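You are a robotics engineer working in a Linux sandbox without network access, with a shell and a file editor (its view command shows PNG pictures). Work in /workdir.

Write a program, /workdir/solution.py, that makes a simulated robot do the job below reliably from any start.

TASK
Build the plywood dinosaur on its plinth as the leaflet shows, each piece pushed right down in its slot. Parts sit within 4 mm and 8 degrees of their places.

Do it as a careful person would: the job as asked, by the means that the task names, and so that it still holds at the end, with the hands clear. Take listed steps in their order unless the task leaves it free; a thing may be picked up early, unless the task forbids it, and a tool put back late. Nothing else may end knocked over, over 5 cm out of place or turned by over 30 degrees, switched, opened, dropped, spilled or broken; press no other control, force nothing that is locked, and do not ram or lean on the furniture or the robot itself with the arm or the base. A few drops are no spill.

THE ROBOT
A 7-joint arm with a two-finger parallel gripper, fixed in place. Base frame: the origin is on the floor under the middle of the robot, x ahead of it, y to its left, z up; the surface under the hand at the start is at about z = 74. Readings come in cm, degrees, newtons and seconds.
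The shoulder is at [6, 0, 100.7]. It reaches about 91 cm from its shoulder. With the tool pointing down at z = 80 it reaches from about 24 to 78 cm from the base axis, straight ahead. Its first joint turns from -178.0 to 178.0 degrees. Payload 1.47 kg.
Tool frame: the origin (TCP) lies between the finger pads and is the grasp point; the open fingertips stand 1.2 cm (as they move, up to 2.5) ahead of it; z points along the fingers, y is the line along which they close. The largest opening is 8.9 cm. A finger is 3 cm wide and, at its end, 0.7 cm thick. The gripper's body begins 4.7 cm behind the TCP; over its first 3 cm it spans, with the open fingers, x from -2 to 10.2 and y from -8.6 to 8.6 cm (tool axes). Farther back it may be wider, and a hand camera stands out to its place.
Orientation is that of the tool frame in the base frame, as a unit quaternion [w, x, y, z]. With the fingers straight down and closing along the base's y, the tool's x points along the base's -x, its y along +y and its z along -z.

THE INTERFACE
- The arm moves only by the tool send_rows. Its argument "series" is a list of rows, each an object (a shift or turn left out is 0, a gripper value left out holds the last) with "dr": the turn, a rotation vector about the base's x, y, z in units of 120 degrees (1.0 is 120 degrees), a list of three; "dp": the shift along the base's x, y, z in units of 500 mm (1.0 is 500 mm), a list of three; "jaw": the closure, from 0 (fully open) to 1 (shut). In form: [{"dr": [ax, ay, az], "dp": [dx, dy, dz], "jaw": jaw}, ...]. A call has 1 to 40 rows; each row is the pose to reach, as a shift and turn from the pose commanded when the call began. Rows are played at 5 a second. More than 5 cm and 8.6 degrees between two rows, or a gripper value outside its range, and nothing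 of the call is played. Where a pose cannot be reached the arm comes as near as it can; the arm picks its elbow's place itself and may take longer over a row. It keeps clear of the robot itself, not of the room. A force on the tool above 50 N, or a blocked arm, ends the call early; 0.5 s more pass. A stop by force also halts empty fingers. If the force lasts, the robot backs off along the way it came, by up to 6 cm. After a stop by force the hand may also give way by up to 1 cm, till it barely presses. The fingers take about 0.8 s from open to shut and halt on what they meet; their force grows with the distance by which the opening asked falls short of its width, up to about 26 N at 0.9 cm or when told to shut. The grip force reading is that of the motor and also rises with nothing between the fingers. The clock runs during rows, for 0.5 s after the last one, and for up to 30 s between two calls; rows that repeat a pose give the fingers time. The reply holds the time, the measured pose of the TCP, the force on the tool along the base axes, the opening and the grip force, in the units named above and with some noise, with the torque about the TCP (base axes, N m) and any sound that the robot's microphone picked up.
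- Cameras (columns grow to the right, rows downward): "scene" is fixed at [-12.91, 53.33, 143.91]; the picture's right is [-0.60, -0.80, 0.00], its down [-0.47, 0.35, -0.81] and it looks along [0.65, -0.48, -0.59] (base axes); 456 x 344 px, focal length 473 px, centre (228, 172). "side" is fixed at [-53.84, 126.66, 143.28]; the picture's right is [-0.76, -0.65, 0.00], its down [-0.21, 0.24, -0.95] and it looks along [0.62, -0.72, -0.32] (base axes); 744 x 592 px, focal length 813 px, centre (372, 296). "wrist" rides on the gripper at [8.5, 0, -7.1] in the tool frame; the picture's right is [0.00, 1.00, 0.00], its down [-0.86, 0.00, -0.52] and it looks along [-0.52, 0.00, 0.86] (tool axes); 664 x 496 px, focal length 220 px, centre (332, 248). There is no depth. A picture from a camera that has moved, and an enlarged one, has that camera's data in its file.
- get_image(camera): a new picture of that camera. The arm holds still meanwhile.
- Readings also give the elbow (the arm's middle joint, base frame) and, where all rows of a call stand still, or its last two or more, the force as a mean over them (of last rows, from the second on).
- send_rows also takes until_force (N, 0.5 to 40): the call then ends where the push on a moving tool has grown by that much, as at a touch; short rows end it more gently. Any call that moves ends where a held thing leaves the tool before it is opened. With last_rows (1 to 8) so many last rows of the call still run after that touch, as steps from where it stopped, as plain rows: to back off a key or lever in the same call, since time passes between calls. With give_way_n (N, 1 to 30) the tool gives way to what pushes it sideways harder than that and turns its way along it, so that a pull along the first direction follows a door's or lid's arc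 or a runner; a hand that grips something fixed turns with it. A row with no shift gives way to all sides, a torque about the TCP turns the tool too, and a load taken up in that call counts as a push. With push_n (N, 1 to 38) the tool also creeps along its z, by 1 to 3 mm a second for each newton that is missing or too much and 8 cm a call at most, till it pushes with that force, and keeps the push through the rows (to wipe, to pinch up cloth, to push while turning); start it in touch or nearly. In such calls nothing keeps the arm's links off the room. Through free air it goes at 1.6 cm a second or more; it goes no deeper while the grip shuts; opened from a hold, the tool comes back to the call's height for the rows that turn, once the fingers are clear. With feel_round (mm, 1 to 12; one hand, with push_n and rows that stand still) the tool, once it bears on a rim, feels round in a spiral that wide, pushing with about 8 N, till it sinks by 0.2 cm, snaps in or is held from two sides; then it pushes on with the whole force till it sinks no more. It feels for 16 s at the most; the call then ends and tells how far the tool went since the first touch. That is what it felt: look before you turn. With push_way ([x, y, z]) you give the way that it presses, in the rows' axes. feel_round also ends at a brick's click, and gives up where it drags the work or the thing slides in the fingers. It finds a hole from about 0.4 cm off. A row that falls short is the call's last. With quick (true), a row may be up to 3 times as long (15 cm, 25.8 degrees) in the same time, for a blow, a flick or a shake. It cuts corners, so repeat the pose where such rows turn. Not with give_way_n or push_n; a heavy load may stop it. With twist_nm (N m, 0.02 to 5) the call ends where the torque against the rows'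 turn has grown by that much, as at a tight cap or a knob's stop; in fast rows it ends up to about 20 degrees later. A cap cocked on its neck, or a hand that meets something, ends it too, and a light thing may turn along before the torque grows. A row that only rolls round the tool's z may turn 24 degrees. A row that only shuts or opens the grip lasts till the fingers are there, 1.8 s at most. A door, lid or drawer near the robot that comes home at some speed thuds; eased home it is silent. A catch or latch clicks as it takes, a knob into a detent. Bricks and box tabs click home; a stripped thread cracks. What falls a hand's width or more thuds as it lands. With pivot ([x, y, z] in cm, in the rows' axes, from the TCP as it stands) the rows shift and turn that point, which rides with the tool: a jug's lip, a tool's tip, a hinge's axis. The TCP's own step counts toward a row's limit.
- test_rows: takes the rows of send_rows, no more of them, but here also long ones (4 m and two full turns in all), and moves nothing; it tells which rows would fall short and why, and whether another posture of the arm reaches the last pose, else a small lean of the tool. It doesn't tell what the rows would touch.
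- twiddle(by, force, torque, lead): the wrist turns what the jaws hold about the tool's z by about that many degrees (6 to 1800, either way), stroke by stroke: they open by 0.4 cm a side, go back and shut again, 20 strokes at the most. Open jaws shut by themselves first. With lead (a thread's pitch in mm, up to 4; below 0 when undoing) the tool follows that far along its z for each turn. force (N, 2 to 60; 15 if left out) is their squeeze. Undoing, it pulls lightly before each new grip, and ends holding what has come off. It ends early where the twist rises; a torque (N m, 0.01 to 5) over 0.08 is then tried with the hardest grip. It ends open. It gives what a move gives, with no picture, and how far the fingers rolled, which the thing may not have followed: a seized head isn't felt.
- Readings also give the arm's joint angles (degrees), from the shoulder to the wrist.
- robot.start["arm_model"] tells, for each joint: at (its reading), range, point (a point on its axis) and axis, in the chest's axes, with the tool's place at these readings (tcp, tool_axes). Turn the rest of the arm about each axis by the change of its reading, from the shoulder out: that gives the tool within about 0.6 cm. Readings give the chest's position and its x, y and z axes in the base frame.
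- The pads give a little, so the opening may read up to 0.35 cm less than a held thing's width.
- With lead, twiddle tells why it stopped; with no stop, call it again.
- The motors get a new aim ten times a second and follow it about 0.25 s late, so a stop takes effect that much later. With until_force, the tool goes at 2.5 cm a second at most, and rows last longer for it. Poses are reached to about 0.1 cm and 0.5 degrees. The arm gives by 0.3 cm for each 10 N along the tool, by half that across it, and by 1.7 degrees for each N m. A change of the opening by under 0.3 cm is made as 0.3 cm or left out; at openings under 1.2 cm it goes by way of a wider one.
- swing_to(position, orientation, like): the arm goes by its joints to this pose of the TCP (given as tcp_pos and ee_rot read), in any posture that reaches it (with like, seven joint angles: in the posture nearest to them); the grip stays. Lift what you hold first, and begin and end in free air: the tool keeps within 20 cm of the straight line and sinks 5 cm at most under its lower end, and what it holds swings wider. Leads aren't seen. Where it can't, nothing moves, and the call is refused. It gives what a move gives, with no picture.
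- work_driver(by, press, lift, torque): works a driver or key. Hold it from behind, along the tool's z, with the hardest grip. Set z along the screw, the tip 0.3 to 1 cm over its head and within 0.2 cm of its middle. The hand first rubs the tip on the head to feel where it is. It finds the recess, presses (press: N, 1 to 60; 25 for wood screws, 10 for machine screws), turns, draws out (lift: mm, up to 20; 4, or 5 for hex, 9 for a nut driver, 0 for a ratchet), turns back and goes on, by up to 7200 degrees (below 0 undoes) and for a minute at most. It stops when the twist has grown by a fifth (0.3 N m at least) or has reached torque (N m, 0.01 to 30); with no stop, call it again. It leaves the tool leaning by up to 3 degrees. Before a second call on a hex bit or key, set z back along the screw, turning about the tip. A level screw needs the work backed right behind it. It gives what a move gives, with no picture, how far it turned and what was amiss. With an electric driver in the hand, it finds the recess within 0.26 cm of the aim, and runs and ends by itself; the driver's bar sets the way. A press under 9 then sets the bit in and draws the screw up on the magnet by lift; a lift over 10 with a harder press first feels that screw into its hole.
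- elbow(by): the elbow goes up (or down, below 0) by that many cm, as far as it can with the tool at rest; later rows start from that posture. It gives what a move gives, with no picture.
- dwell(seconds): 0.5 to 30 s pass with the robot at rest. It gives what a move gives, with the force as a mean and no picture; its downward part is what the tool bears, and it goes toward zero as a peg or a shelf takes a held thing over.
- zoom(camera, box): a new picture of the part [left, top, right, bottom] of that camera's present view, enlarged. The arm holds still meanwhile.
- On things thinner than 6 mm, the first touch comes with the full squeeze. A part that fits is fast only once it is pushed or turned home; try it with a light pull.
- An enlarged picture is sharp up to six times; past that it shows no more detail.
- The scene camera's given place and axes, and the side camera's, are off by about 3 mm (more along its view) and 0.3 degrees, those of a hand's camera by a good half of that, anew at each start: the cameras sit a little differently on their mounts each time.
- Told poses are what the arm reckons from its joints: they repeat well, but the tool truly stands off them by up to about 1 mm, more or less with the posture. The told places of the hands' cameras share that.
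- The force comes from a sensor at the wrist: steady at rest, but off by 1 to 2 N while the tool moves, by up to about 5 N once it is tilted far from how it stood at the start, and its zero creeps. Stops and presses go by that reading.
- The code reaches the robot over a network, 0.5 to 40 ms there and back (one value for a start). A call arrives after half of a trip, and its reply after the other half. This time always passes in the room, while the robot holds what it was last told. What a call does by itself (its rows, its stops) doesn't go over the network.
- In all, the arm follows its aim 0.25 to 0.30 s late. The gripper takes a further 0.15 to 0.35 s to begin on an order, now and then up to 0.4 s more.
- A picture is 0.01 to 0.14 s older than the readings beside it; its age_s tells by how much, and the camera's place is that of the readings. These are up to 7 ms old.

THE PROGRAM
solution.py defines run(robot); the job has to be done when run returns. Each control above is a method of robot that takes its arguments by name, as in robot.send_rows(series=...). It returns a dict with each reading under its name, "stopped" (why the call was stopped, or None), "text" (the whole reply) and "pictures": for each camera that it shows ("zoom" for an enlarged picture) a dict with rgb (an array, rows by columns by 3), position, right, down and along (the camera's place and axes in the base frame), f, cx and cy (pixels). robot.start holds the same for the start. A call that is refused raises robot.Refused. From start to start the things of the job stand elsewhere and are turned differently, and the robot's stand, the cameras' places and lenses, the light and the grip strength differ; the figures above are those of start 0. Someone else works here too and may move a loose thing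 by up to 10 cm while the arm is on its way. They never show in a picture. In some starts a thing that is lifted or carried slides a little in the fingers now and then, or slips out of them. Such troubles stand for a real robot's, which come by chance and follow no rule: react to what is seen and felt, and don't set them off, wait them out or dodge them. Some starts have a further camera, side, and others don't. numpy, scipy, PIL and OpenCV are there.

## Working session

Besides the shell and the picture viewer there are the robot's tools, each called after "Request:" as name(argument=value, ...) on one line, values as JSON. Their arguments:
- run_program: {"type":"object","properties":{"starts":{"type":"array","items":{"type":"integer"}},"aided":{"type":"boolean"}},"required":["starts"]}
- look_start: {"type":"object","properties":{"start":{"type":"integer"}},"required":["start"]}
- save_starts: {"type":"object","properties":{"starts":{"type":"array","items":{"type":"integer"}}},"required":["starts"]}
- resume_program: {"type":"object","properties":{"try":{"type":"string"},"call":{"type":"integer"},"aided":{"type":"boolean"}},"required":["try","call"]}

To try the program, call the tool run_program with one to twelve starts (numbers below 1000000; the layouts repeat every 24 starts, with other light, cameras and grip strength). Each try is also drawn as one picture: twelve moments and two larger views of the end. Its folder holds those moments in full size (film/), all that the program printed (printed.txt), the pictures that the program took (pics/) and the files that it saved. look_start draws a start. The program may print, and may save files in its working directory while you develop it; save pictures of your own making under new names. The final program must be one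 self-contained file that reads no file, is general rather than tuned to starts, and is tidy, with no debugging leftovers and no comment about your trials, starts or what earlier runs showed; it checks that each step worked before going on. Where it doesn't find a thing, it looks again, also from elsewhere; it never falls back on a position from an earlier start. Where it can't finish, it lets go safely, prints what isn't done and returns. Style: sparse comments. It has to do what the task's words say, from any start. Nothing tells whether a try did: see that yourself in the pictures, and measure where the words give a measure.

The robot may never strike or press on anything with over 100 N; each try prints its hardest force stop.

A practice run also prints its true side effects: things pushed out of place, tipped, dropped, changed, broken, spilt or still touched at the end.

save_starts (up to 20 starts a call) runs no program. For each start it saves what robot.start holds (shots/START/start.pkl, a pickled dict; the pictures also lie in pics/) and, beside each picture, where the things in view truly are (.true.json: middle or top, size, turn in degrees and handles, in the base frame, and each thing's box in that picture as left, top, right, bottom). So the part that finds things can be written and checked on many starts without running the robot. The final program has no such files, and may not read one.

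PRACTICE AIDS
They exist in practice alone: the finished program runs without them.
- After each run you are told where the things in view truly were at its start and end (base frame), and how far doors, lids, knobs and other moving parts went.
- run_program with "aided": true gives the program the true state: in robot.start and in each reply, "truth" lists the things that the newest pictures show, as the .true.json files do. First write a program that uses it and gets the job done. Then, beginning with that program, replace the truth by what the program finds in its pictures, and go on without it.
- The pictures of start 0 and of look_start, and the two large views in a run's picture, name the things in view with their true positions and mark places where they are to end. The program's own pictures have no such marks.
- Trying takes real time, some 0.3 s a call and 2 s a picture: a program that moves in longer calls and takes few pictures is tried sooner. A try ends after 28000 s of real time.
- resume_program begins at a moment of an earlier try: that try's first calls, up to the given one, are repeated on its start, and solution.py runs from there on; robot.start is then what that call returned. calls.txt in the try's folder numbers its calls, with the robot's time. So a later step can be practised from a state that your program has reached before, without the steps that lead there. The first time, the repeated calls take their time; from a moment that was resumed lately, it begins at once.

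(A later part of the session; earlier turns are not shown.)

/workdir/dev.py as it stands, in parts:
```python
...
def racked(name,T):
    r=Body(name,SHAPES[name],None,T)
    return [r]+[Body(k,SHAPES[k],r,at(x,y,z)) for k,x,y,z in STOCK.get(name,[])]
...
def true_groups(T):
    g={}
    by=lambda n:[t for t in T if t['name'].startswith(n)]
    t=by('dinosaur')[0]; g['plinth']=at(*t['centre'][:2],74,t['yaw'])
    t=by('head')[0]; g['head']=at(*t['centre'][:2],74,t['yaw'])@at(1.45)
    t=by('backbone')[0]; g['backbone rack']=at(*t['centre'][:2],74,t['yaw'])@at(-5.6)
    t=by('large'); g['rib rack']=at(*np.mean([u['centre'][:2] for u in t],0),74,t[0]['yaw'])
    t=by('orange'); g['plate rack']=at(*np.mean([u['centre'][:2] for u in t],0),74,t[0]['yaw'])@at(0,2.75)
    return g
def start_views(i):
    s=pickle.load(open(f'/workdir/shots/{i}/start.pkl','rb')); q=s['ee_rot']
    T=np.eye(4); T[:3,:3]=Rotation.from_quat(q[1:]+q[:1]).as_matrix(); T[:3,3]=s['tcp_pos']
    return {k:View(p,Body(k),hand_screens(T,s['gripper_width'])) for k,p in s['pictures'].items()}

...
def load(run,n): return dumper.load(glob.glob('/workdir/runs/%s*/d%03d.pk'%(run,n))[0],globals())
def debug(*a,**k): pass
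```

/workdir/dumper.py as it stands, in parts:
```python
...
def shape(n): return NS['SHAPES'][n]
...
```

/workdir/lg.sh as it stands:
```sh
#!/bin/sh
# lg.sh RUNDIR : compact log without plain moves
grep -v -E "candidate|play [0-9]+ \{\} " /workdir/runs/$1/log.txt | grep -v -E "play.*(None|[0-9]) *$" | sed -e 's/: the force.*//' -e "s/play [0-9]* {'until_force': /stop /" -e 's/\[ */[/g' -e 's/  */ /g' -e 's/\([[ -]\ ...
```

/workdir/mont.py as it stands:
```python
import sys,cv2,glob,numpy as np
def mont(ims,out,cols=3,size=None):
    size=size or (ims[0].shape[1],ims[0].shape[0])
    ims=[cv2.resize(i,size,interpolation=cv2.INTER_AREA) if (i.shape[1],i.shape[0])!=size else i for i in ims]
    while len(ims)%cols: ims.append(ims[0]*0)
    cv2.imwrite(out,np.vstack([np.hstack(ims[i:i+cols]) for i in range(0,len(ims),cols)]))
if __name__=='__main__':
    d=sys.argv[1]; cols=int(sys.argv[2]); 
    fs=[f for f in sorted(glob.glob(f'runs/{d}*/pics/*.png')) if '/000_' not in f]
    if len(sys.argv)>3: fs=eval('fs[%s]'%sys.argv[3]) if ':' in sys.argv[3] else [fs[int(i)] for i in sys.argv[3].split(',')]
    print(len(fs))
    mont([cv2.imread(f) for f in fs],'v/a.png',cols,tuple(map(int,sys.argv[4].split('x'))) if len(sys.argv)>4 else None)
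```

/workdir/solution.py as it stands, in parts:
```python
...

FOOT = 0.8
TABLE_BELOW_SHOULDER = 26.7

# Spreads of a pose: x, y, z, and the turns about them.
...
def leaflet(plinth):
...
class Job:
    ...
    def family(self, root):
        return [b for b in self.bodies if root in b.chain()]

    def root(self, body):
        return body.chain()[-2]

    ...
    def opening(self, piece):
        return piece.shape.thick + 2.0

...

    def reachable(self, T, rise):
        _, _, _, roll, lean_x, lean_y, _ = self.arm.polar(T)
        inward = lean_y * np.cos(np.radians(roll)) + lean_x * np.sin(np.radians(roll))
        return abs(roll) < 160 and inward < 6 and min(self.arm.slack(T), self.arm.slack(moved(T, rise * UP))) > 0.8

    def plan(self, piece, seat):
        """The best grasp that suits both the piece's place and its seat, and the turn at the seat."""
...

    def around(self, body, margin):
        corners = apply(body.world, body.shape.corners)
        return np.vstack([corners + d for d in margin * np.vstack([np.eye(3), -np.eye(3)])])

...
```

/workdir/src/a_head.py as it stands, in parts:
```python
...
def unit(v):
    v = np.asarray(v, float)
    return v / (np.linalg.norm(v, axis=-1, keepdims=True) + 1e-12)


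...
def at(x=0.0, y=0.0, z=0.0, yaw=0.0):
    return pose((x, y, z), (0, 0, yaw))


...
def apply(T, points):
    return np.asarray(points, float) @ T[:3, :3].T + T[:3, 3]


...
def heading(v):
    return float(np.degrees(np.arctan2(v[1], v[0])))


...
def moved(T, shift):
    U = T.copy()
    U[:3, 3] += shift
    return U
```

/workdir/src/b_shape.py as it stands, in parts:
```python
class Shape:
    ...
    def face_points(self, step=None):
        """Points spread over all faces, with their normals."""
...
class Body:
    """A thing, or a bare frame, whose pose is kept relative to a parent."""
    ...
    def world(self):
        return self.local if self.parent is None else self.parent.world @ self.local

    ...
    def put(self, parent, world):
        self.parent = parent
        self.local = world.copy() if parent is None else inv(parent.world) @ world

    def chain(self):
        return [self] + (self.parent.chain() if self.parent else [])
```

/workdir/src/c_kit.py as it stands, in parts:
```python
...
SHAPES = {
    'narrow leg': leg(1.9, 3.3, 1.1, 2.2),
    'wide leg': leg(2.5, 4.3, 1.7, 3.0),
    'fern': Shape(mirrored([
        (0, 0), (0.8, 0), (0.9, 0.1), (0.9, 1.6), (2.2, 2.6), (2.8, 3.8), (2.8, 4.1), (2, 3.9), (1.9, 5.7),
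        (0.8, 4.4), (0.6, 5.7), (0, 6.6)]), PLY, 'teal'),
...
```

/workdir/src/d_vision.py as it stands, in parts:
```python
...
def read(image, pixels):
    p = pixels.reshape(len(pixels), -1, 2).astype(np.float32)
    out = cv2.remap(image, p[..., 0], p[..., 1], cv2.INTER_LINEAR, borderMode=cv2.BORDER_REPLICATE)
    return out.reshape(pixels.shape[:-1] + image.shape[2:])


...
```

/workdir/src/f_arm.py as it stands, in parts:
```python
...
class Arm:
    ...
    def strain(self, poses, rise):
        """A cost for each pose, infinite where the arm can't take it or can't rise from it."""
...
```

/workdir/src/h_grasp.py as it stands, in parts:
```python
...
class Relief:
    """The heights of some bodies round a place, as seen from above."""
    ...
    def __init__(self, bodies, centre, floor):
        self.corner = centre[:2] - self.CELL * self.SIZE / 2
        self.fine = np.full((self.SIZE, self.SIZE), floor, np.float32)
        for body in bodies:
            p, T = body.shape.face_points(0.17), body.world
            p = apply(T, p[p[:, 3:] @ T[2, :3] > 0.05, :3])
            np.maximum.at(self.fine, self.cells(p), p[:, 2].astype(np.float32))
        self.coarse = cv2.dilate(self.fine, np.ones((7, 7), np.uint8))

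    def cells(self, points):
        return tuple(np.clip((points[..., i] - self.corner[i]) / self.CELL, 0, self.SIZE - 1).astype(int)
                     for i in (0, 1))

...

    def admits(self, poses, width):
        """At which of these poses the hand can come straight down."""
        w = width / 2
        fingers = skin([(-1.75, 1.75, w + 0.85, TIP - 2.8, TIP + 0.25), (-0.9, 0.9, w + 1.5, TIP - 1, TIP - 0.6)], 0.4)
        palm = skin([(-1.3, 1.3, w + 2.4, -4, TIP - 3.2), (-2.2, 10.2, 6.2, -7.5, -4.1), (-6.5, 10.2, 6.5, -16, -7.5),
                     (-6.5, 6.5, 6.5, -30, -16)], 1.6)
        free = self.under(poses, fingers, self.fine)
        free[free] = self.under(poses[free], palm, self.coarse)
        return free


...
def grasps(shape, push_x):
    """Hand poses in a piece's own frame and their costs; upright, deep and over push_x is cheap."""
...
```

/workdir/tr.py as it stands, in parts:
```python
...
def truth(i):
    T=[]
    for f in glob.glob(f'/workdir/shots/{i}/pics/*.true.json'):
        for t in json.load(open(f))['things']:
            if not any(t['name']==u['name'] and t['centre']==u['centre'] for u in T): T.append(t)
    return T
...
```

View /workdir/start0/pics/000_scene.png

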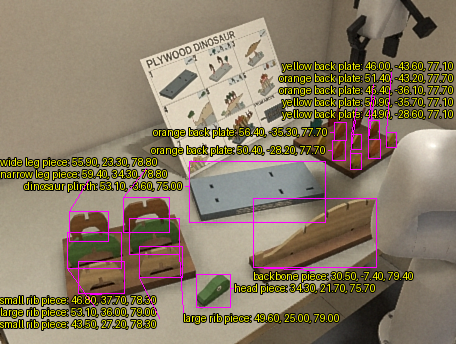

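```bash
cd /workdir && ls runs shots; ls runs/011*| head -30; cat tr.py dumper.py; sh lg.sh 011_start0 | head -120
```

```text
runs:
002_start1
003_start0
004_start0
005_start0
006_start0
007_start0
008_start0
009_start0
010_start0
011_start0
012_start1
012_start3
012_start4
012_start5
013_start4
014_start4
015_start4
016_start4

shots:
0
1
10
11
2
3
4
5
6
7
8
9
calls.txt
film
film.png
log.txt
o001.jpg
o002.jpg
o003.jpg
o004.jpg
o005.jpg
o006.jpg
o007.jpg
o008.jpg
o009.jpg
o010.jpg
o011.jpg
o012.jpg
o013.jpg
o014.jpg
o015.jpg
o016.jpg
o017.jpg
o018.jpg
o019.jpg
o020.jpg
o021.jpg
o022.jpg
o023.jpg
o024.jpg
o025.jpg
o026.jpg
import json,glob,sys,numpy as np
def truth(i):
    T=[]
    for f in glob.glob(f'/workdir/shots/{i}/pics/*.true.json'):
        for t in json.load(open(f))['things']:
            if not any(t['name']==u['name'] and t['centre']==u['centre'] for u in T): T.append(t)
    return T
if __name__=='__main__':
  for i in range(12):
    T=truth(i)
    print('--',i,len(T))
    seen=set()
    for t in T:
        if t['name'] in seen: continue
        seen.add(t['name'])
        c=t['centre']
        print('  ',t['name'][:14],c,t['size'] if i==0 or 'plate' not in t['name'] and 'rib' not in t['name'] and 'leg' not in t['name'] and 'bone' not in t['name'] and 'head' not in t['name'] and 'plinth' not in t['name'] else '',t['yaw'],'r=%.0f az=%.0f'%(np.hypot(c[0]-6,c[1]),np.degrees(np.arctan2(c[1],c[0]-6))), end=';')
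    print()
import pickle,io
NS={}
def make(c): return NS[c].__new__(NS[c])
def shape(n): return NS['SHAPES'][n]
def reshape(o,t): return NS['Shape'](o,t)
def dump(obj,f,ns):
    names={id(s):n for n,s in ns['SHAPES'].items()}
    class P(pickle.Pickler):
        def reducer_override(self,o):
            c=type(o).__name__
            if c=='Shape': return (shape,(names[id(o)],)) if id(o) in names else (reshape,(o.outline,o.thick))
            if c in('View','Body','Arm','Eyes','Job','Seat'):
                d={k:({} if k=='levels' else v) for k,v in o.__dict__.items() if k not in('robot',)}
                if c=='Eyes': d['first']={k:{a:(b if a!='rgb' else b*0) for a,b in v.items()} for k,v in d['first'].items()}
                return make,(c,),d
            return NotImplemented
    import gzip
    with gzip.open(f,'wb',1) as h: P(h).dump(obj)
def load(f,ns):
    import gzip
    NS.update(ns); return pickle.load(gzip.open(f))
calibrated table 74.02545186007507 {'scene': array([-.07, -.14, -.02, -.12, -.03, .03]), 'wrist': array([-.15, -.17, .12, .01, .11, .01]), 'side': array([. , .03, . , .08
match [.66, .66, .65, .61, .6, .51] [001]
===== narrow leg 
grasp narrow leg cost 1.45 [. . 4.7] [. . -1.] turn 180 [63.51 32.66 82.03 39.85 . -. .] 
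pick fit [.02 .1 .09 .17 .01 -.09] [.74, .84, .78, .8] [002]
place fit hold [.1 . .03 -.24 .08 -.11] base [.02 .06 .06 .08 -.05 -.02] [.71, .71, .77, .81] [003]
stop 6} None off [-. . 1.88] F [-.2 .1 .] w .59 stopped in row 6
gap [.02 .02 1.6] [-.2 .1 -.1] 
stop 20} None off [.02 .03 .86] F [.5 -.1 .] w .59 stopped in row 26
gap [.02 .04 -.14] [.2 .1 -.3] 
seated [.08 -.02 .35 .2 .47 .12] [.79, .55, .76, .83] [004]
===== wide leg 
grasp wide leg cost 1.43 [. . 4.7] [. . -1.] turn 180 [55.21 24.93 82.11 47.52 -.03 .05 .] 
pick fit [.01 .04 -.01 .12 .03 -.11] [.73, .79, .76, .78] [005]
place fit hold [.04 . .05 -.03 .41 -.03] base [.01 .01 -. .02 .09 .14] [.79, .82, .8, .84] [006]
stop 6} None off [-.05 -.01 1.79] F [-.4 .3 .7] w .59 stopped in row 6
gap [-.06 -. 1.49] [. .2 .2] 
stop 20} None off [-.03 .02 2.41] F [.3 .3 -.5] w .59 stopped in row 10
gap [-.02 .03 1.44] [.2 .3 -.4] 
seated [.14 -. .36 -.03 .15 -.02] [.75, .85, .77, .83] [007]
===== fern 
grasp fern cost 1.76 [. . 3.1] [. -. -1.] turn 180 [63.8 -29.26 80.53 -56.6 -. . .] 
pick fit [.03 -. .08 .1 -.03 .12] [.85, .86, .64, .89] [008]
place fit hold [-.19 -.01 -.03 . -.23 .07] base [-.02 .02 .04 .02 .08 .04] [.72, .78, .71, .82] [009]
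stop 6} None off [.01 -.09 1.9] F [-.2 -.2 .2] w .59 stopped in row 5
gap [.02 -.07 1.6] [. -.1 -.2] 
stop 20} None off [.04 -.08 2.56] F [-.4 .5 .7] w .59 stopped in row 9
gap [.03 -.07 1.57] [-.1 .1 .3] 
seated [-.03 .04 .38 .12 . .12] [.6, .65, .72, .83] [010]
===== backbone 
grasp backbone cost 1.77 [1. . 5.7] [. . -1.] turn 0 [25.44 -9.13 83.13 89.81 . -. .] 
pick fit [.01 .04 .08 .04 -.04 -.01] [.89, .89, .8, .84] [011]
place fit hold [.11 . -.01 -.13 .47 -.01] base [-.02 .02 .06 .04 -.05 .] [.81, .78, .85, .83] [012]
stop 6} None off [-.01 .02 .74] F [-.4 -.1 .8] w .59 stopped in row 15
gap [-.01 .02 .45] [-.1 . .2] 
stop 20} None off [.01 .04 1.39] F [-1. .2 .5] w .59 stopped in row 12
gap [. .04 .39] [-.2 .2 -.3] 
seated [.07 .05 .2 -. -.2 .23] [.68, .72, .68, .7] [013]
===== head 
grasp head cost 3.22 [-.2 . 1.9] [. . -1.] turn 0 [35.1 35.71 78.43 60.66 . -. .] 
pick fit [. .08 .09 . -. -.06] [.84, .84, .82, .82] [014]
place fit hold [.04 .02 .02 -. .19 .18] base [-.08 .03 .14 -.02 .19 .09] [.67, .75, .75, .85] [015]
gap [-.05 .06 -.21] [.8 1.2 3.4] 
gap [.1 .25 -.54] [1. 3.4 7.6] 
seated [.02 .02 .21 -.04 -2.51 -.15] [.87, .85, .76, .83] [016]
===== small rib 
grasp small rib cost 3.45 [2.5 . 3.9] [. . -1.] turn 180 [44.49 33.9 81.29 38.44 . -.07 .] 
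pick fit [-.01 .01 .02 -.21 -.05 .01] [.79, .89, .85, .89] [017]
place fit hold [.09 . -. -.24 .12 .05] base [.08 -.01 .01 .04 -.07 -.12] [.83, .76, .8, .85] [018]
stop 6} None off [.01 -. 1.57] F [.2 .4 .7] w .59 stopped in row 13
gap [-. -.01 1.26] [.4 .2 .3] 
gap [-.02 .12 -.35] [-8.3 2.1 16.1] 
seated [-.01 .02 . .03 -.05 -.03] [.83, .77, .72, .8] [019]
===== large rib 
grasp large rib cost 3.20 [-2.5 . 5.1] [. . -1.] turn 180 [52.28 31.5 82.49 40.97 . -.1 .] 
pick fit [-. .05 .02 .1 -.16 .04] [.88, .92, .88, .86] [020]
place fit hold [.08 -. .02 -.01 -.04 -.06] base [-.01 -.04 -.02 -.04 . -.02] [.82, .8, .74, .78] [021]
stop 6} None off [.01 .04 .31] F [-.2 .1 .7] w .59 stopped in row 15
gap [.01 .03 .02] [-.1 .2 .4] 
gap [.17 -.12 -.39] [-.3 .4 11.3] 
seated [-.01 .02 -. -.01 .02 -.05] [.79, .8, .73, .74] [022]
===== large rib 
grasp large rib cost 3.18 [-2.5 . 5.1] [. . -1.] turn 180 [61.53 38.57 82.5 33.92 .03 -.05 .] 
pick fit [.04 -.01 -.02 .02 -.06 .] [.89, .93, .82, .84] [023]
place fit hold [.05 -. .04 -.02 .1 -.03] base [.02 -.03 .01 -.04 .01 .01] [.75, .8, .71, .74] [024]
stop 6} None off [-.06 .02 .31] F [. .1 .9] w .59 stopped in row 15
gap [-.06 .03 .01] [.1 .1 .6] 
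gap [.21 -.14 -.39] [-.4 .1 11.1] 
seated [-.02 -.01 -.01 .01 -.06 -.1] [.82, .81, .7, .73] [025]
===== small rib 
grasp small rib cost 3.41 [2.5 . 3.9] [. . -1.] turn 180 [53.53 41.17 81.28 31.35 .01 -.04 .] 
pick fit [-.02 . -. -.2 -. -.16] [.8, .86, .77, .87] [026]
place fit hold [.06 .01 .05 -.18 .05 .06] base [-. .03 -. .01 . -.02] [.83, .84, .77, .83] [027]
stop 6} None off [.09 -.07 1.63] F [.1 -.2 1.3] w .59 stopped in row 12
gap [. -.03 1.33] [.5 -.4 -.4] 
stop 20} None off [-.06 .06 .92] F [-1.1 .6 .6] w .59 stopped in row 23
gap [-.1 .06 -.07] [-.3 . -.2] 
seated [.01 .01 -.01 .04 -.01 -.28] [.8, .83, .77, .82] [028]
===== yellow plate 
grasp yellow plate cost 3.40 [. . 2.7] [. -. -1.] turn 0 [48.34 -36.36 80.2 -49.52 -.01 -.03 .] 
pick fit [.01 .05 -.01 .07 -.04 -.11] [.8, .76, .8, .87] [029]
place fit hold [-.2 . . .02 .17 -.11] base [-. .03 -.02 .15 .27 .03] [.7, .88, .69, .83] [030]
stop 6} None off [-.02 -.05 .31] F [. -.1 1.1] w .59 stopped in row 12
gap [-.02 -.04 .01] [. . .9] 
gap [.11 .08 -.11] [-6.6 .6 18.2] 
seated [.01 .01 -.01 .21 .03 .71] [.86, .88, .76, .8] [031]
===== yellow plate 
grasp yellow plate cost 3.40 [. . 2.7] [. -. -1.] turn 0 [57.19 -29.17 80.2 -56.78 .02 -.04 .] 
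pick fit [. .02 .01 .11 -.09 .05] [.67, .91, .56, .89] [032]
place fit hold [-.1 -. .07 -.09 .63 -.01] base [.02 .01 . .01 -.09 .05] [.78, .83, .71, .81] [033]
stop 6} None off [.06 .04 1.19] F [.5 -.2 -.2] w .59 stopped in row 11
gap [.08 .04 .93] [.3 -.2 -.2] 
gap [.24 -.18 -.19] [.9 -.8 12.3] 
seated [-. . -.01 .33 -.04 -.03] [.81, .82, .76, .8] [034]
===== orange plate 
grasp orange plate cost 1.82 [. . 2.7] [. -. -1.] turn 0 [52.68 -32.44 80.22 -53.51 .01 -.03 .] 
pick fit [. . -.01 .02 -.07 -.02] [.78, .95, .65, .9] [035]
place fit hold [-.13 -. -.03 -. .3 -.02] base [-.03 -.01 -.02 .02 .05 -.03] [.8, .81, .86, .78] [036]
gap [-.03 -.04 -.03] [-.6 . 4.6] 
gap [.12 -.06 -.09] [-4.9 .6 18.1] 
seated [.01 -.03 -.04 .29 -.09 -.03] [.43, .81, .82, .8] [037]
===== orange plate 
grasp orange plate cost 1.97 [. . 2.9] [. -. -1.] turn 0 [53.53 -42.45 80.41 -43.53 . -.03 .] 
pick fit [. .04 -.01 .09 . .02] [.77, .7, .77, .84] [038]
place fit hold [-.13 -.01 . -.05 .14 .05] base [-. -. -.05 -. -.03 -.01] [.74, .8, .69, .82] [039]
gap [-.01 -.05 -.06] [1. -.8 3.3] 
gap [.22 -.14 -.18] [1.3 -1.2 13.3] 
seated [.02 .01 .02 -.21 .04 .06] [.45, .78, .64, .76] [040]
===== orange plate 
grasp orange plate cost 1.83 [. . 2.7] [. -. -1.] turn 0 [61.65 -35. 80.2 -50.94 .02 -.04 .] 
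pick fit [-.02 . . .06 .04 .14] [.68, .78, .7, .89] [041]
place fit hold [-.11 -. -.06 -.03 .06 .05] base [. -. -.02 .12 .04 .02] [.69, .8, .74, .8] [042]
gap [-. -.05 -.04] [-.3 .3 4.2] 
gap [.17 -.07 -.1] [-4.7 1.4 18.6] 
seated [.03 .01 -. .09 -.11 .31] [.6, .8, .79, .82] [043]
===== orange plate 
grasp orange plate cost 1.98 [. . 2.9] [. -. -1.] turn 0 [62.79 -43.5 80.41 -42.44 .01 -.04 .] 
pick fit [-.01 -. -.02 .07 .01 .13] [.72, .8, .81, .88] [044]
place fit hold [-.15 -. -.03 -.09 .05 .01] base [-.02 -.03 -.01 -.01 -.01 .01] [.5, .76, .8, .76] [045]
gap [.05 -.05 -.09] [.8 -.4 3.] 
```

View /workdir/runs/011_start0/film.png

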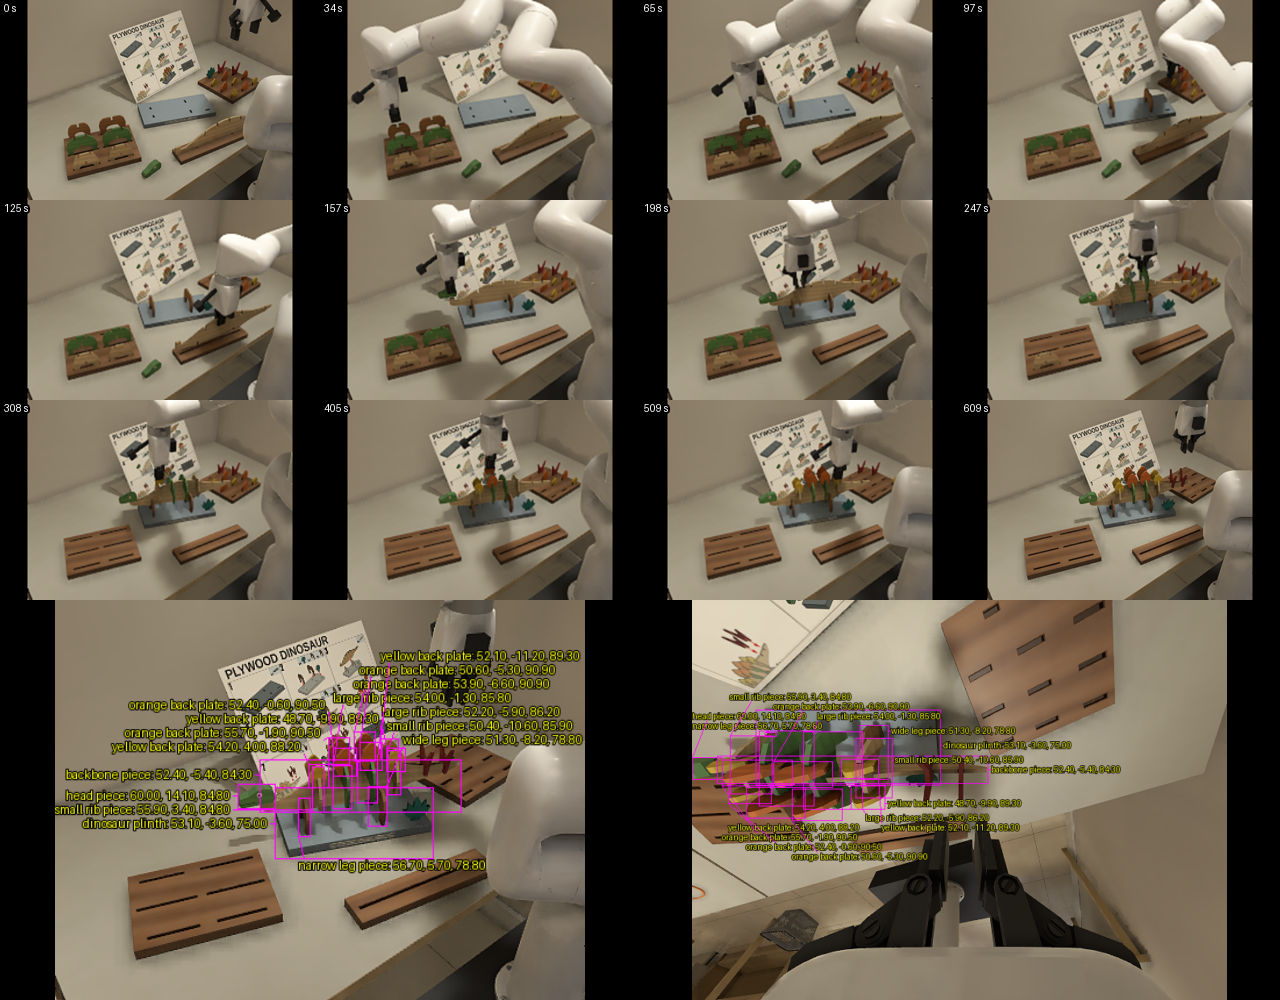

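```bash
cd /workdir && for r in 012_start4; do sh lg.sh $r | head -70; done; head -30 runs/012_start4/calls.txt | cut -c1-200
```

```text
calibrated table 74.01140616178509 {'scene': array([-.03, .05, .1 , -.02, -.03, .09]), 'wrist': array([.02, -.05, .02, -.08, .05, .]), 'side': array([.06, -.04, -.36, .14
match [.46, .58, .72, .62, .57, .43] [001]
===== narrow leg 
grasp narrow leg cost 5.13 [-.5 . 5.9] [-.59 . -.81] turn 0 [78.6 85.02 82.73 51.78 . -36. .] 
pick fit [.06 .02 .08 -.04 .02 .02] [.77 .79 .47 .86 .72 .84 .68 .9] [002]
place fit hold [.04 -.03 . .04 -.31 .17] base [-.01 .01 .02 -.09 .01 -.09] [.73 .87 .24 .78 .55 .73 .92 .75] [003]
stop 5.0} None off [.08 .03 1.34] F [1. .1 .8] w .61 stopped in row 10
gap [.08 .03 1.08] [.4 . 1.2] 
wiggled [-. .02 .89] [.5 .3 -.1] 
stop 5.0} None off [-.02 .02 .3] F [.8 -.1 -.5] w .61 stopped in row 6
gap [.07 .05 .09] [.2 -.2 -.1] 
seated [-.03 .01 .02 .41 -.15 .06] [.88 .85 .37 .78 .7 .83 .81 .79] [004]
===== wide leg 
grasp wide leg cost 3.14 [-.5 . 5.3] [-.31 . -.95] turn 0 [72.41 78.24 82.58 58.57 .03 -17.94 .] 
pick fit [-.06 -.03 -.08 -.02 .12 .07] [.71 .79 .67 .85 .76 .84 .67 .89] [005]
place fit hold [-.01 -.04 .13 .15 -.08 .11] base [.01 -.06 .04 -. -.04 .16] [.75 .83 .3 .79 .61 .8 .93 .79] [006]
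stop 5.0} None off [.03 .03 1.34] F [.6 .3 .6] w .61 stopped in row 9
gap [.03 .03 1.12] [.7 .2 1.] 
wiggled [.01 -.01 1.13] [1.6 .5 3.8] 
stop 5.0} None off [-.02 -.02 1.46] F [.9 .6 .6] w .61 stopped in row 4
gap [.03 .02 1.11] [1. .5 1.] 
wiggled [.04 -.01 .94] [2.6 2.4 -1.] 
stop 5.0} None off [.01 -.01 .35] F [.8 .6 .5] w .61 stopped in row 6
gap [.08 .05 .11] [.9 .5 .9] 
seated [-.02 . .02 -.19 -.05 -.23] [.77 .77 .48 .78 .79 .75 .89 .79] [007]
===== fern 
grasp fern cost 1.70 [. . 3.1] [. -. -1.] turn 0 [64.75 31.86 80.51 -83.17 . -. .] 
pick fit [-.03 .02 .01 .11 -. .1] [.82 .66 .67 .81 .79 .89 .84 .87] [008]
place fit hold [.12 .03 .11 .05 .36 .05] base [-.04 .01 -.01 .05 .04 .01] [.76 .7 .49 .7 .71 .8 .83 .78] [009]
stop 5.0} None off [-.04 .01 .31] F [.5 .8 .9] w .61 stopped in row 13
gap [-.04 .01 .07] [.8 .5 1.1] 
seated [-.01 -.01 .02 -.02 -.04 -.03] [.85 .79 .82 .69 .81 .81 .87 .74] [010]
===== backbone 
grasp backbone cost 1.75 [1. . 5.7] [. -. -1.] turn 0 [33.98 66.14 83.11 -105.5 -. -. .] 
pick fit [.04 . -. .09 .03 -.04] [.67 .73 .63 .72 .69 .75 .53 .8] [011]
place fit hold [.14 .02 .06 .27 .11 .1] base [-.02 .06 -.07 .01 -.09 .02] [.81 .81 .64 .82 .69 .81 .8 .8] [012]
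stop 5.0} None off [.03 .05 .33] F [.4 .4 .3] w .61 stopped in row 22
gap [.03 .05 .08] [.6 .4 1.1] 
seated [.03 -.03 .02 .12 .04 -.05] [.74 .84 .74 .84 .71 .82 .77 .79] [013]
===== head 
grasp head cost 2.85 [-.2 . 1.7] [. -. -1.] turn 0 [48.46 90.92 78.21 -141.47 . -. .] 
pick fit [.02 .02 .09 .01 -.04 -.27] [.79 .79 .93 .92 .79 .79 .93 .92] [014]
place fit hold [.09 .03 .04 .11 -.33 .17] base [.06 -.04 .06 . -.03 -.03] [.68 .83 .79 .91 .86 .8 .39 .78] [015]
stop 2.0} None off [-.06 -.05 1.37] F [-.5 -.1 1.1] w 1.82 stopped in row 8
gap [-.06 -.05 1.29] [-.2 .1 1.4] 
wiggled [-.02 -.14 1.17] [.3 .1 1.3] 
stop 2.0} None off [.01 -.09 1.23] F [.1 -.1 -.1] w 1.82 stopped in row 3
gap [-.05 -.14 1.05] [.4 .1 .2] 
wiggled [-.07 -.07 .9] [.2 .2 -.1] 
stop 2.0} None off [.04 .05 .18] F [.1 .2 .3] w 1.82 stopped in row 6
gap [-.01 -.09 .04] [.4 .4 .6] 
seated [.03 .01 .04 -.08 -2.86 -.06] [.86 .75 .95 .89 .87 .79 .95 .87] [016]
===== small rib 
grasp small rib cost 3.47 [2.5 . 3.9] [. . -1.] turn 0 [60.35 82.92 81.23 53.94 .06 -.01 .] 
pick fit [-.01 -.1 .01 -.03 .09 -.29] [.82 .88 .79 .87 .79 .8 .92 .89] [017]
place fit hold [.02 -.03 .08 .12 -.27 .13] base [.01 -.01 -.05 -.2 -.01 -.01] [.79 .81 .63 .8 .81 .78 .84 .87] [018]
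stop 5.0} None off [-.01 .03 .3] F [.9 .2 .9] w .61 stopped in row 23
gap [-.01 .03 .] [1. .3 1.3] 
seated [. . -. -.12 -.03 .15] [.83 .7 .69 .72 .83 .78 .83 .82] [019]
===== large rib 
grasp large rib cost 3.23 [-2.5 . 5.1] [. . -1.] turn 0 [68.29 82.93 82.45 53.72 .04 -.05 .] 
pick fit [.05 -.11 -.01 -.01 -.02 -.16] [.74 .79 .79 .9 .85 .84 .73 .89] [020]
place fit hold [-.11 -.03 .08 .07 .67 .1] base [.01 .03 .02 .1 -.03 .07] [.78 .78 .66 .9 .74 .77 .86 .81] [021]
stop 5.0} None off [-.05 -.01 1.63] F [-.2 -.3 .6] w .61 stopped in row 18
gap [-.05 -.01 1.43] [-.1 -.2 1.] 
wiggled [-.1 -.05 1.42] [.1 . 3.1] 
stop 5.0} None off [-. -.02 1.77] F [-.1 -.2 1.] w .61 stopped in row 4
gap [-.05 -.03 1.43] [. -.1 1.4] 
wiggled [-.03 .02 1.42] [.2 -.4 3.8] 
stop 5.0} None off [-. .03 1.77] F [-.1 -.3 .8] w .61 stopped in row 4
1 2.1 s send_rows
2 2.1 s get_image
3 6.5 s send_rows
4 6.5 s get_image
5 10.9 s send_rows
6 10.9 s get_image
7 26.9 s send_rows
8 29.0 s send_rows
9 29.1 s zoom
10 29.1 s zoom
11 30.3 s send_rows
12 32.2 s send_rows
13 33.6 s send_rows
14 34.9 s send_rows
15 40.3 s send_rows
16 45.1 s send_rows
17 45.1 s zoom
18 45.1 s zoom
19 46.3 s send_rows
20 48.8 s send_rows
21 51.7 s send_rows
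22 52.5 s send_rows
23 54.4 s send_rows
24 55.5 s send_rows
25 57.1 s send_rows
26 57.1 s zoom
27 57.2 s zoom
28 62.8 s send_rows
29 64.8 s send_rows
30 64.8 s zoom
```

```bash
cd /workdir && cat > t6.py <<'E'
from dev import *
ims=[]
for i in range(12):
    g=true_groups(truth(i)); im=np.full((400,460,3),255,'u1')
    az=heading(g['plinth'][:2,3]-[6,0]); W=at(yaw=-az)@at(-6,0,0)
    px=lambda p:np.c_[230-3.6*apply(W,p)[:,1],380-3.6*apply(W,p)[:,0]].astype(np.int32)
    bodies=[]
    for n,T in g.items(): bodies+=racked(n,T)
    seats=leaflet(bodies[0])
    for s in seats:
        s.piece=Body(s.kind,SHAPES[s.kind],s.base.piece,s.local); bodies.append(s.piece)
    for b in bodies:
        c=b.shape.corners[[0,2,6,4]]
        cv2.polylines(im,[px(apply(b.world,c))],True,(0,0,200) if b.chain()[-1].name=='plinth' else (0,0,0),1)
    for r in (60,72,83): cv2.circle(im,(230,380),int(r*3.6),(200,200,200),1)
    cv2.putText(im,'%d az %.0f'%(i,az),(5,20),0,.6,(255,0,0),2)
    ims.append(im)
cv2.imwrite('v/a.png',np.vstack([np.hstack(ims[k:k+4]) for k in (0,4,8)]))
E
python3 t6.py
```

```text
(no output)
```

View /workdir/v/a.png

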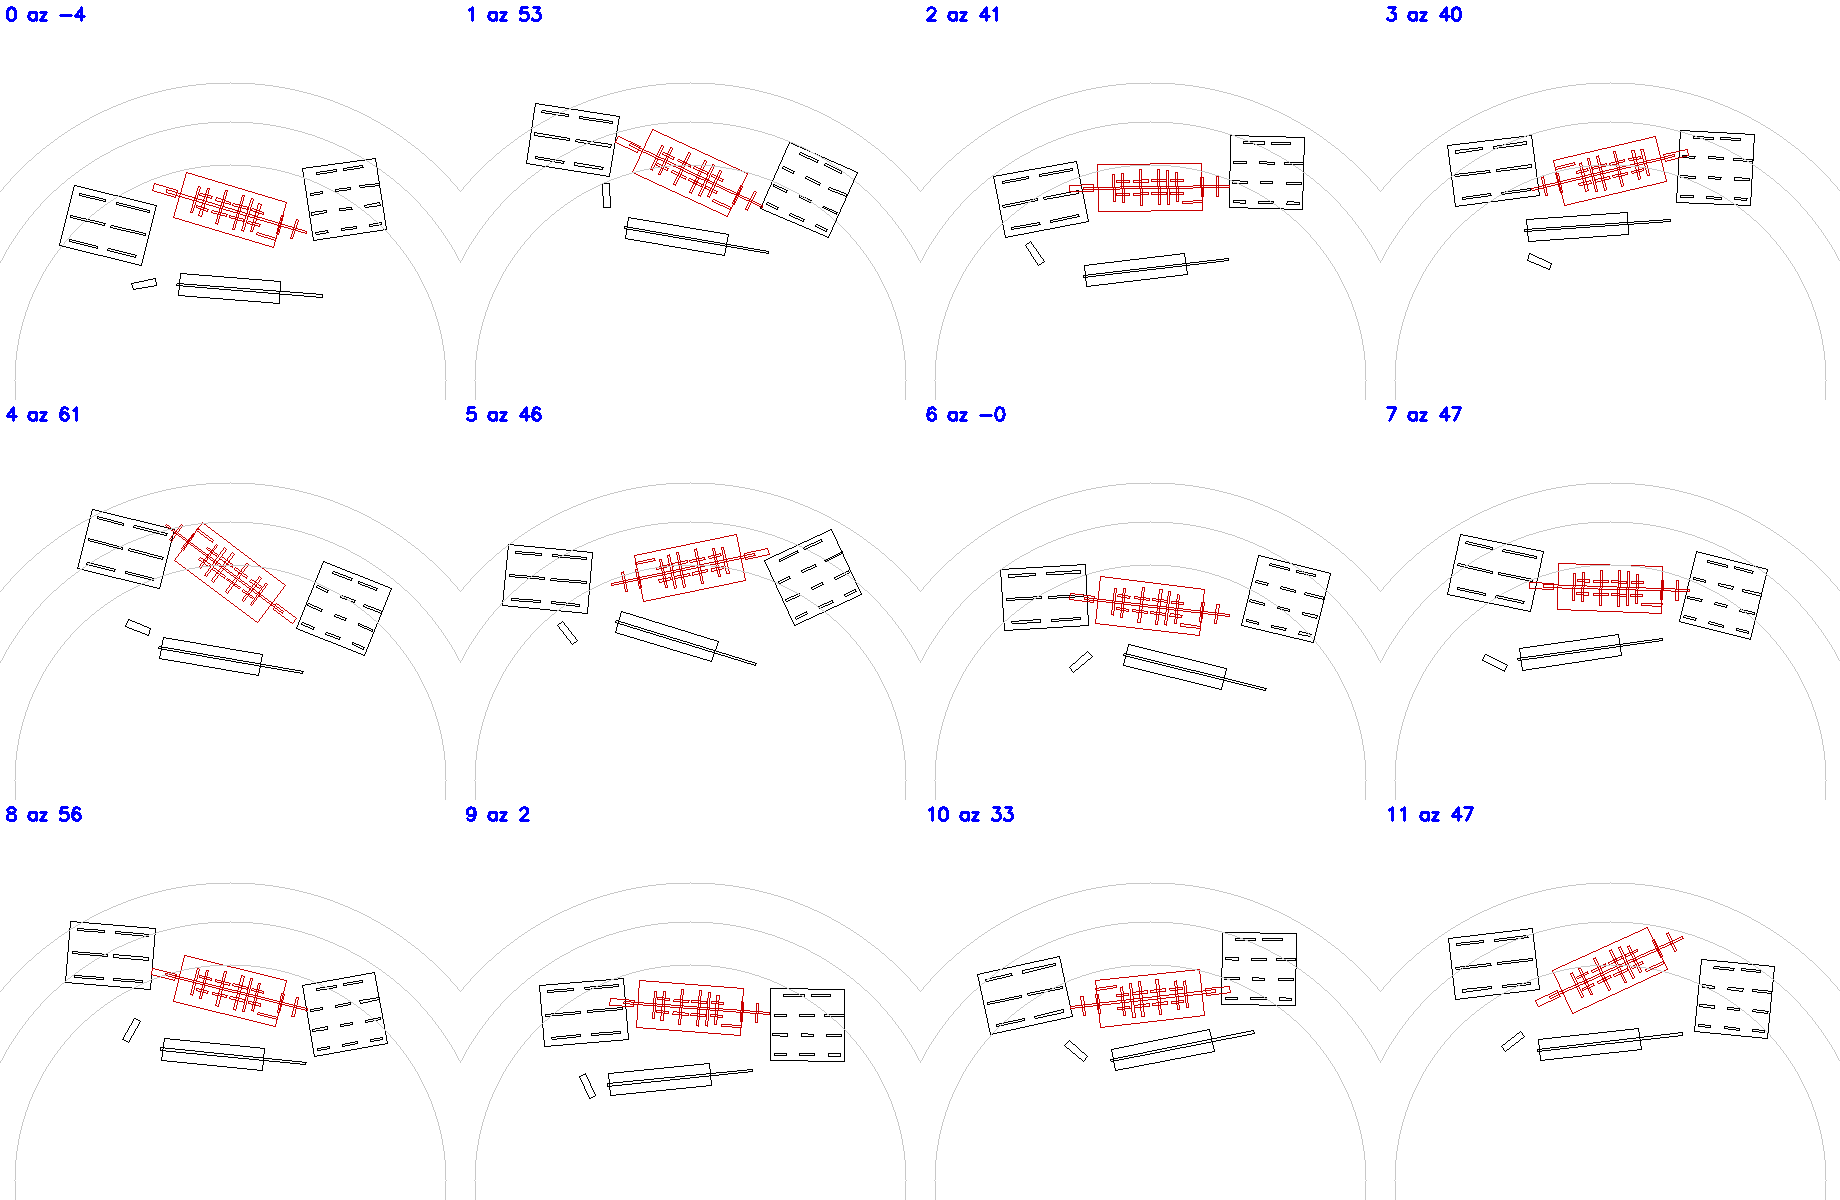

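```bash
cd /workdir && cp -r src src_old_011 && python3 - <<'E'
s=open('src/i_job.py').read()
a=s.index('    def reachable(self, T, rise):'); b=s.index('    def around(self, body, margin):')
new='''    def plan(self, piece, goals, push_x, rise):
        """The cheapest grasp that suits the piece's place and one of the goals: cost, grasp, goal's number."""
        costs, poses = grasps(piece.shape, push_x)
        others = [b for b in self.bodies if piece not in b.chain()]
        here = Relief(others, piece.middle, self.floor)
        costs = costs + self.arm.strain(piece.world @ poses, 9.5) / 2
        totals = np.array([costs + self.arm.strain(T @ poses, rise) for T in goals])
        there = Relief(others, goals[0][:3, 3], self.floor)
        order = np.argsort(totals, axis=None)[:np.isfinite(totals).sum()]
        for part in np.split(order, [40, 200, 600]):
            k, i = np.unravel_index(part, totals.shape)
            free = here.admits(piece.world @ poses[i], self.opening(piece))
            free[free] = there.admits(np.array(goals)[k[free]] @ poses[i[free]], piece.shape.thick + 1.2)
            if free.any():
                k, i = k[free][0], i[free][0]
                return totals[k, i], poses[i], k
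        return np.inf, None, 0

    def overhung(self, piece):
        """Whether something stands in the way of lifting the piece straight up."""
        others = [b for b in self.bodies if self.root(b) is not self.root(piece)]
        relief = Relief(others, piece.middle, self.floor)
        return not relief.clears(piece.world[None], piece.shape.face_points(0.4)[:, :3], self.floor + 2.3)[0]

    def choose(self, seat):
        """The spare piece that is easiest to bring to a seat: cost, piece, grasp and the turn at the seat."""
        options = []
        for piece in self.spares(seat):
            cost, G, k = np.inf, None, 0
            if not self.overhung(piece):
                cost, G, k = self.plan(piece, [seat.world @ at(yaw=a) for a in seat.turns], seat.push_x, seat.depth + 4)
            options.append((cost, piece, G, seat.turns[k]))
        return min(options, key=lambda o: o[0])

    def spares(self, seat):
        return [b for b in self.bodies if b.name == seat.kind and all(s.piece is not b for s in self.seats)]

    def rehearse(self, racks):
        """Builds the rest in thought; gives the cost of the most awkward grasp at each of these racks."""
        saved = [(b, b.parent, b.local) for b in self.bodies]
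        empty = [seat for seat in self.seats if seat.piece is None]
        worst = dict.fromkeys(racks, 0.0)
        for seat in empty:
            piece = self.spares(seat)[0]
            if self.root(piece) in worst:
                cost, piece = self.choose(seat)[:2]
                debug('   ', seat.kind, '%.1f' % cost, quiet=True)
                worst[self.root(piece)] = max(worst.get(self.root(piece), 0), cost)
            seat.piece, piece.parent, piece.local = piece, seat.base.piece, seat.local
        for seat in empty:
            seat.piece = None
        for body, parent, local in saved:
            body.parent, body.local = parent, local
        return worst

    def best_shift(self, rack, cost):
        """Where to slide a rack, within its leeway, so that all its pieces can be had."""
        group, before = self.family(rack), rack.local
        relief = Relief([b for b in self.bodies if b not in group], rack.middle, self.floor)
        points = np.vstack([apply(b.world, b.shape.face_points(0.5)[:, :3]) for b in group])
        inward = heading(self.arm.shoulder - rack.middle)
        aside = unit(rack.middle - self.bodies[0].middle)
        best = (cost - 0.5, None)
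        for far, angle in itertools.product((LEEWAY, 0.7 * LEEWAY), range(-100, 101, 25)):
            shift = rack.origin - rack.middle + apply(at(yaw=inward + angle), [far, 0, 0])
            shift[2] = 0
            if abs(angle) > 60 and shift @ aside < 0:
                continue
            if relief.clears(np.array([at(*shift * k) for k in (0.5, 1)]), points, self.floor + 0.1).all():
                rack.local = moved(before, shift)
                cost = self.rehearse([rack])[rack]
                rack.local = before
                debug('  shift', rack.name, far, angle, '%.2f' % cost)
                if cost < best[0]:
                    best = (cost, shift)
            if best[0] < 4:
                break
        return best[1]

'''
s=s[:a]+new+s[b:]
s=s.replace("FOOT = 0.8\n","FOOT = 0.8\nLEEWAY = 4.2\n")
open('src/i_job.py','w').write(s)
s=open('src/h_grasp.py').read()
s=s.replace('''    def admits(self''','''    def clears(self, poses, points, lowest):
        """For each pose, whether the points, none taken as lower than lowest, keep well off the heights."""
        p = points @ poses[:, :3, :3].transpose(0, 2, 1) + poses[:, None, :3, 3]
        return np.all(np.maximum(p[..., 2], lowest) > self.near[self.cells(p)], 1)

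    def admits(self''')
s=s.replace("        self.coarse = cv2.dilate(self.fine, np.ones((7, 7), np.uint8))","        self.near, self.coarse = [cv2.dilate(self.fine, np.ones((n, n), np.uint8)) for n in (5, 7)]")
open('src/h_grasp.py','w').write(s)
E
cat > t7.py <<'E'
from dev import *
import dev,time
class R: pass
def mk(i,jit=None):
    r=R(); r.start=pickle.load(open(f'shots/{i}/start.pkl','rb')); j=Job(r)
    g=true_groups(truth(i))
    for n in ('plinth','rib rack','plate rack','backbone rack','head'):
        grp=j.group(n); grp[0].put(j.table,g[n]); j.bodies+=grp; grp[0].origin=grp[0].middle
    j.seats=leaflet(j.bodies[0]); j.seats[0],j.seats[1]=j.seats[1],j.seats[0]
    return j
if __name__=='__main__':
  for i in map(int,sys.argv[1:]):
    j=mk(i); roots=[b for b in j.bodies if b.parent is j.table][1:]
    dev.debug=lambda *a,**k:print(a[2],end=' ')
    t=time.time(); w=j.rehearse(roots); print('\n',i,{r.name:round(c,1) for r,c in w.items()},'%.1f s'%(time.time()-t))
    dev.debug=lambda *a,**k:None if k else print(*a[2:],end=' | ')
    for r,c in w.items():
        if c>5.5:
            t=time.time(); print('   ->',r.name,j.best_shift(r,min(c,20)),'%.1f s'%(time.time()-t))
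E
python3 t7.py 0 1 2 3 4 5 6 7 8 9 10 11
```

```text
1.4 1.5 1.8 1.8 2.6 3.5 3.2 3.2 3.4 3.4 3.4 1.8 1.8 1.8 1.8 3.4 3.4 2.9 4.0 
 0 {'rib rack': np.float64(3.5), 'plate rack': np.float64(4.0), 'backbone rack': np.float64(1.8), 'head': np.float64(2.6)} 7.6 s
5.5 inf 2.0 1.8 2.7 3.5 3.5 5.9 4.4 3.4 3.4 1.8 1.8 1.9 2.7 3.5 3.7 2.9 4.2 
 1 {'rib rack': inf, 'plate rack': np.float64(4.2), 'backbone rack': np.float64(1.8), 'head': np.float64(2.7)} 0.8 s
4.2 -100 inf | 4.2 50 inf | 2.94 -100 inf | 2.94 50 10.66 |    -> rib rack [ 1.85 -2.29  0.  ] 0.8 s
1.5 1.5 3.1 1.8 2.5 3.4 3.2 inf 3.8 3.4 3.5 1.9 1.9 1.9 2.7 3.7 4.5 4.0 6.5 
 2 {'rib rack': inf, 'plate rack': np.float64(6.5), 'backbone rack': np.float64(1.8), 'head': np.float64(2.5)} 1.0 s
4.2 -100 3.46 |    -> rib rack [-3.72  1.95  0.  ] 0.3 s
4.2 -50 inf | 4.2 -25 inf | 4.2 0 6.80 | 4.2 25 4.58 | 4.2 50 5.41 | 4.2 75 5.60 | 4.2 100 7.41 | 2.94 -50 inf | 2.94 -25 inf | 2.94 0 inf | 2.94 25 5.43 | 2.94 50 5.52 | 2.94 75 6.31 | 2.94 100 7.34 |    -> plate rack [-3.36 -2.52  0.  ] 9.7 s
2.5 4.9 3.4 1.8 2.6 3.5 3.2 3.2 inf 3.4 3.4 1.8 1.8 1.9 4.1 3.5 inf 4.0 7.5 
 3 {'rib rack': inf, 'plate rack': inf, 'backbone rack': np.float64(1.8), 'head': np.float64(2.6)} 1.1 s
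4.2 -100 5.27 | 4.2 -75 4.16 | 4.2 -50 3.47 |    -> rib rack [-3.97 -1.37  0.  ] 0.7 s
4.2 0 inf | 4.2 25 6.77 | 4.2 50 5.41 | 4.2 75 6.00 | 4.2 100 7.18 | 2.94 -25 inf | 2.94 0 inf | 2.94 25 9.06 | 2.94 50 5.73 | 2.94 75 6.05 | 2.94 100 7.17 |    -> plate rack [-1.88 -3.75  0.  ] 8.2 s
3.2 5.3 1.7 1.8 2.6 3.5 3.3 4.3 3.5 3.4 3.4 1.8 1.8 1.8 1.8 3.4 3.4 3.0 5.3 
 4 {'rib rack': np.float64(5.3), 'plate rack': np.float64(5.3), 'backbone rack': np.float64(1.8), 'head': np.float64(2.6)} 1.0 s
2.3 4.4 1.8 1.8 2.8 3.5 3.2 4.1 3.4 3.4 3.4 1.8 1.8 1.8 2.6 3.4 3.4 4.5 5.4 
 5 {'rib rack': np.float64(4.4), 'plate rack': np.float64(5.4), 'backbone rack': np.float64(1.8), 'head': np.float64(2.8)} 0.9 s
1.4 1.5 1.9 1.8 2.6 3.5 3.2 inf 3.8 3.4 3.4 1.9 1.9 1.9 1.9 3.5 3.5 2.9 5.9 
 6 {'rib rack': inf, 'plate rack': np.float64(5.9), 'backbone rack': np.float64(1.8), 'head': np.float64(2.6)} 0.9 s
4.2 -100 inf | 4.2 -75 3.45 |    -> rib rack [-2.95  2.99  0.  ] 0.6 s
4.2 -50 4.17 | 4.2 -25 4.06 | 4.2 0 4.06 | 4.2 25 4.06 | 4.2 50 4.16 | 4.2 75 4.69 | 4.2 100 5.95 | 2.94 -50 4.26 | 2.94 -25 4.16 | 2.94 0 4.13 | 2.94 25 4.16 | 2.94 50 4.26 | 2.94 75 4.73 | 2.94 100 5.93 |    -> plate rack [-4.11  0.88  0.  ] 8.5 s
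1.4 3.3 1.8 1.8 2.5 3.4 3.2 inf 3.4 3.4 3.5 1.9 1.9 1.9 3.1 4.6 5.1 2.9 3.0 
 7 {'rib rack': inf, 'plate rack': np.float64(5.1), 'backbone rack': np.float64(1.8), 'head': np.float64(2.5)} 1.3 s
4.2 -100 3.43 |    -> rib rack [-3.83  1.72  0.  ] 0.2 s
3.7 6.1 1.8 1.8 2.6 3.5 3.2 4.3 3.4 3.4 3.4 1.8 1.8 1.8 2.7 3.4 4.6 2.9 2.9 
 8 {'rib rack': np.float64(6.1), 'plate rack': np.float64(4.6), 'backbone rack': np.float64(1.8), 'head': np.float64(2.6)} 0.9 s
4.2 -100 6.13 | 4.2 -75 5.29 | 4.2 -50 4.43 | 4.2 -25 inf | 4.2 0 inf | 4.2 25 inf | 4.2 50 5.02 | 2.94 -100 6.13 | 2.94 -75 5.34 | 2.94 -50 5.02 | 2.94 -25 inf | 2.94 0 inf | 2.94 25 inf | 2.94 50 5.31 |    -> rib rack [-3.49 -2.34  0.  ] 3.1 s
1.4 1.5 1.8 1.8 2.6 3.5 3.2 inf 3.4 3.4 3.4 1.8 1.9 1.9 2.1 3.5 3.5 2.9 3.4 
 9 {'rib rack': inf, 'plate rack': np.float64(3.5), 'backbone rack': np.float64(1.8), 'head': np.float64(2.6)} 0.8 s
4.2 -100 3.45 |    -> rib rack [-1.74  3.82  0.  ] 0.3 s
1.4 2.3 3.1 1.8 2.5 3.5 3.2 3.2 3.4 3.4 3.4 1.9 1.9 1.9 6.1 3.5 inf 4.0 6.2 
 10 {'rib rack': np.float64(3.5), 'plate rack': inf, 'backbone rack': np.float64(1.8), 'head': np.float64(2.5)} 1.1 s
4.2 -50 inf | 4.2 -25 inf | 4.2 0 inf | 4.2 25 inf | 4.2 50 inf | 4.2 75 5.97 | 4.2 100 7.14 | 2.94 -50 inf | 2.94 -25 inf | 2.94 0 inf | 2.94 25 inf | 2.94 50 inf | 2.94 75 inf | 2.94 100 7.13 |    -> plate rack [-0.71 -4.14  0.  ] 10.4 s
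4.4 6.1 1.7 1.8 2.5 3.5 3.2 3.4 3.5 3.4 3.4 1.8 1.8 1.8 1.8 3.4 3.4 3.0 4.6 
 11 {'rib rack': np.float64(6.1), 'plate rack': np.float64(4.6), 'backbone rack': np.float64(1.8), 'head': np.float64(2.5)} 0.8 s
4.2 -100 6.14 | 4.2 -75 5.01 | 4.2 -50 4.15 | 4.2 -25 3.50 |    -> rib rack [-2.72 -3.2   0.  ] 1.0 s
```

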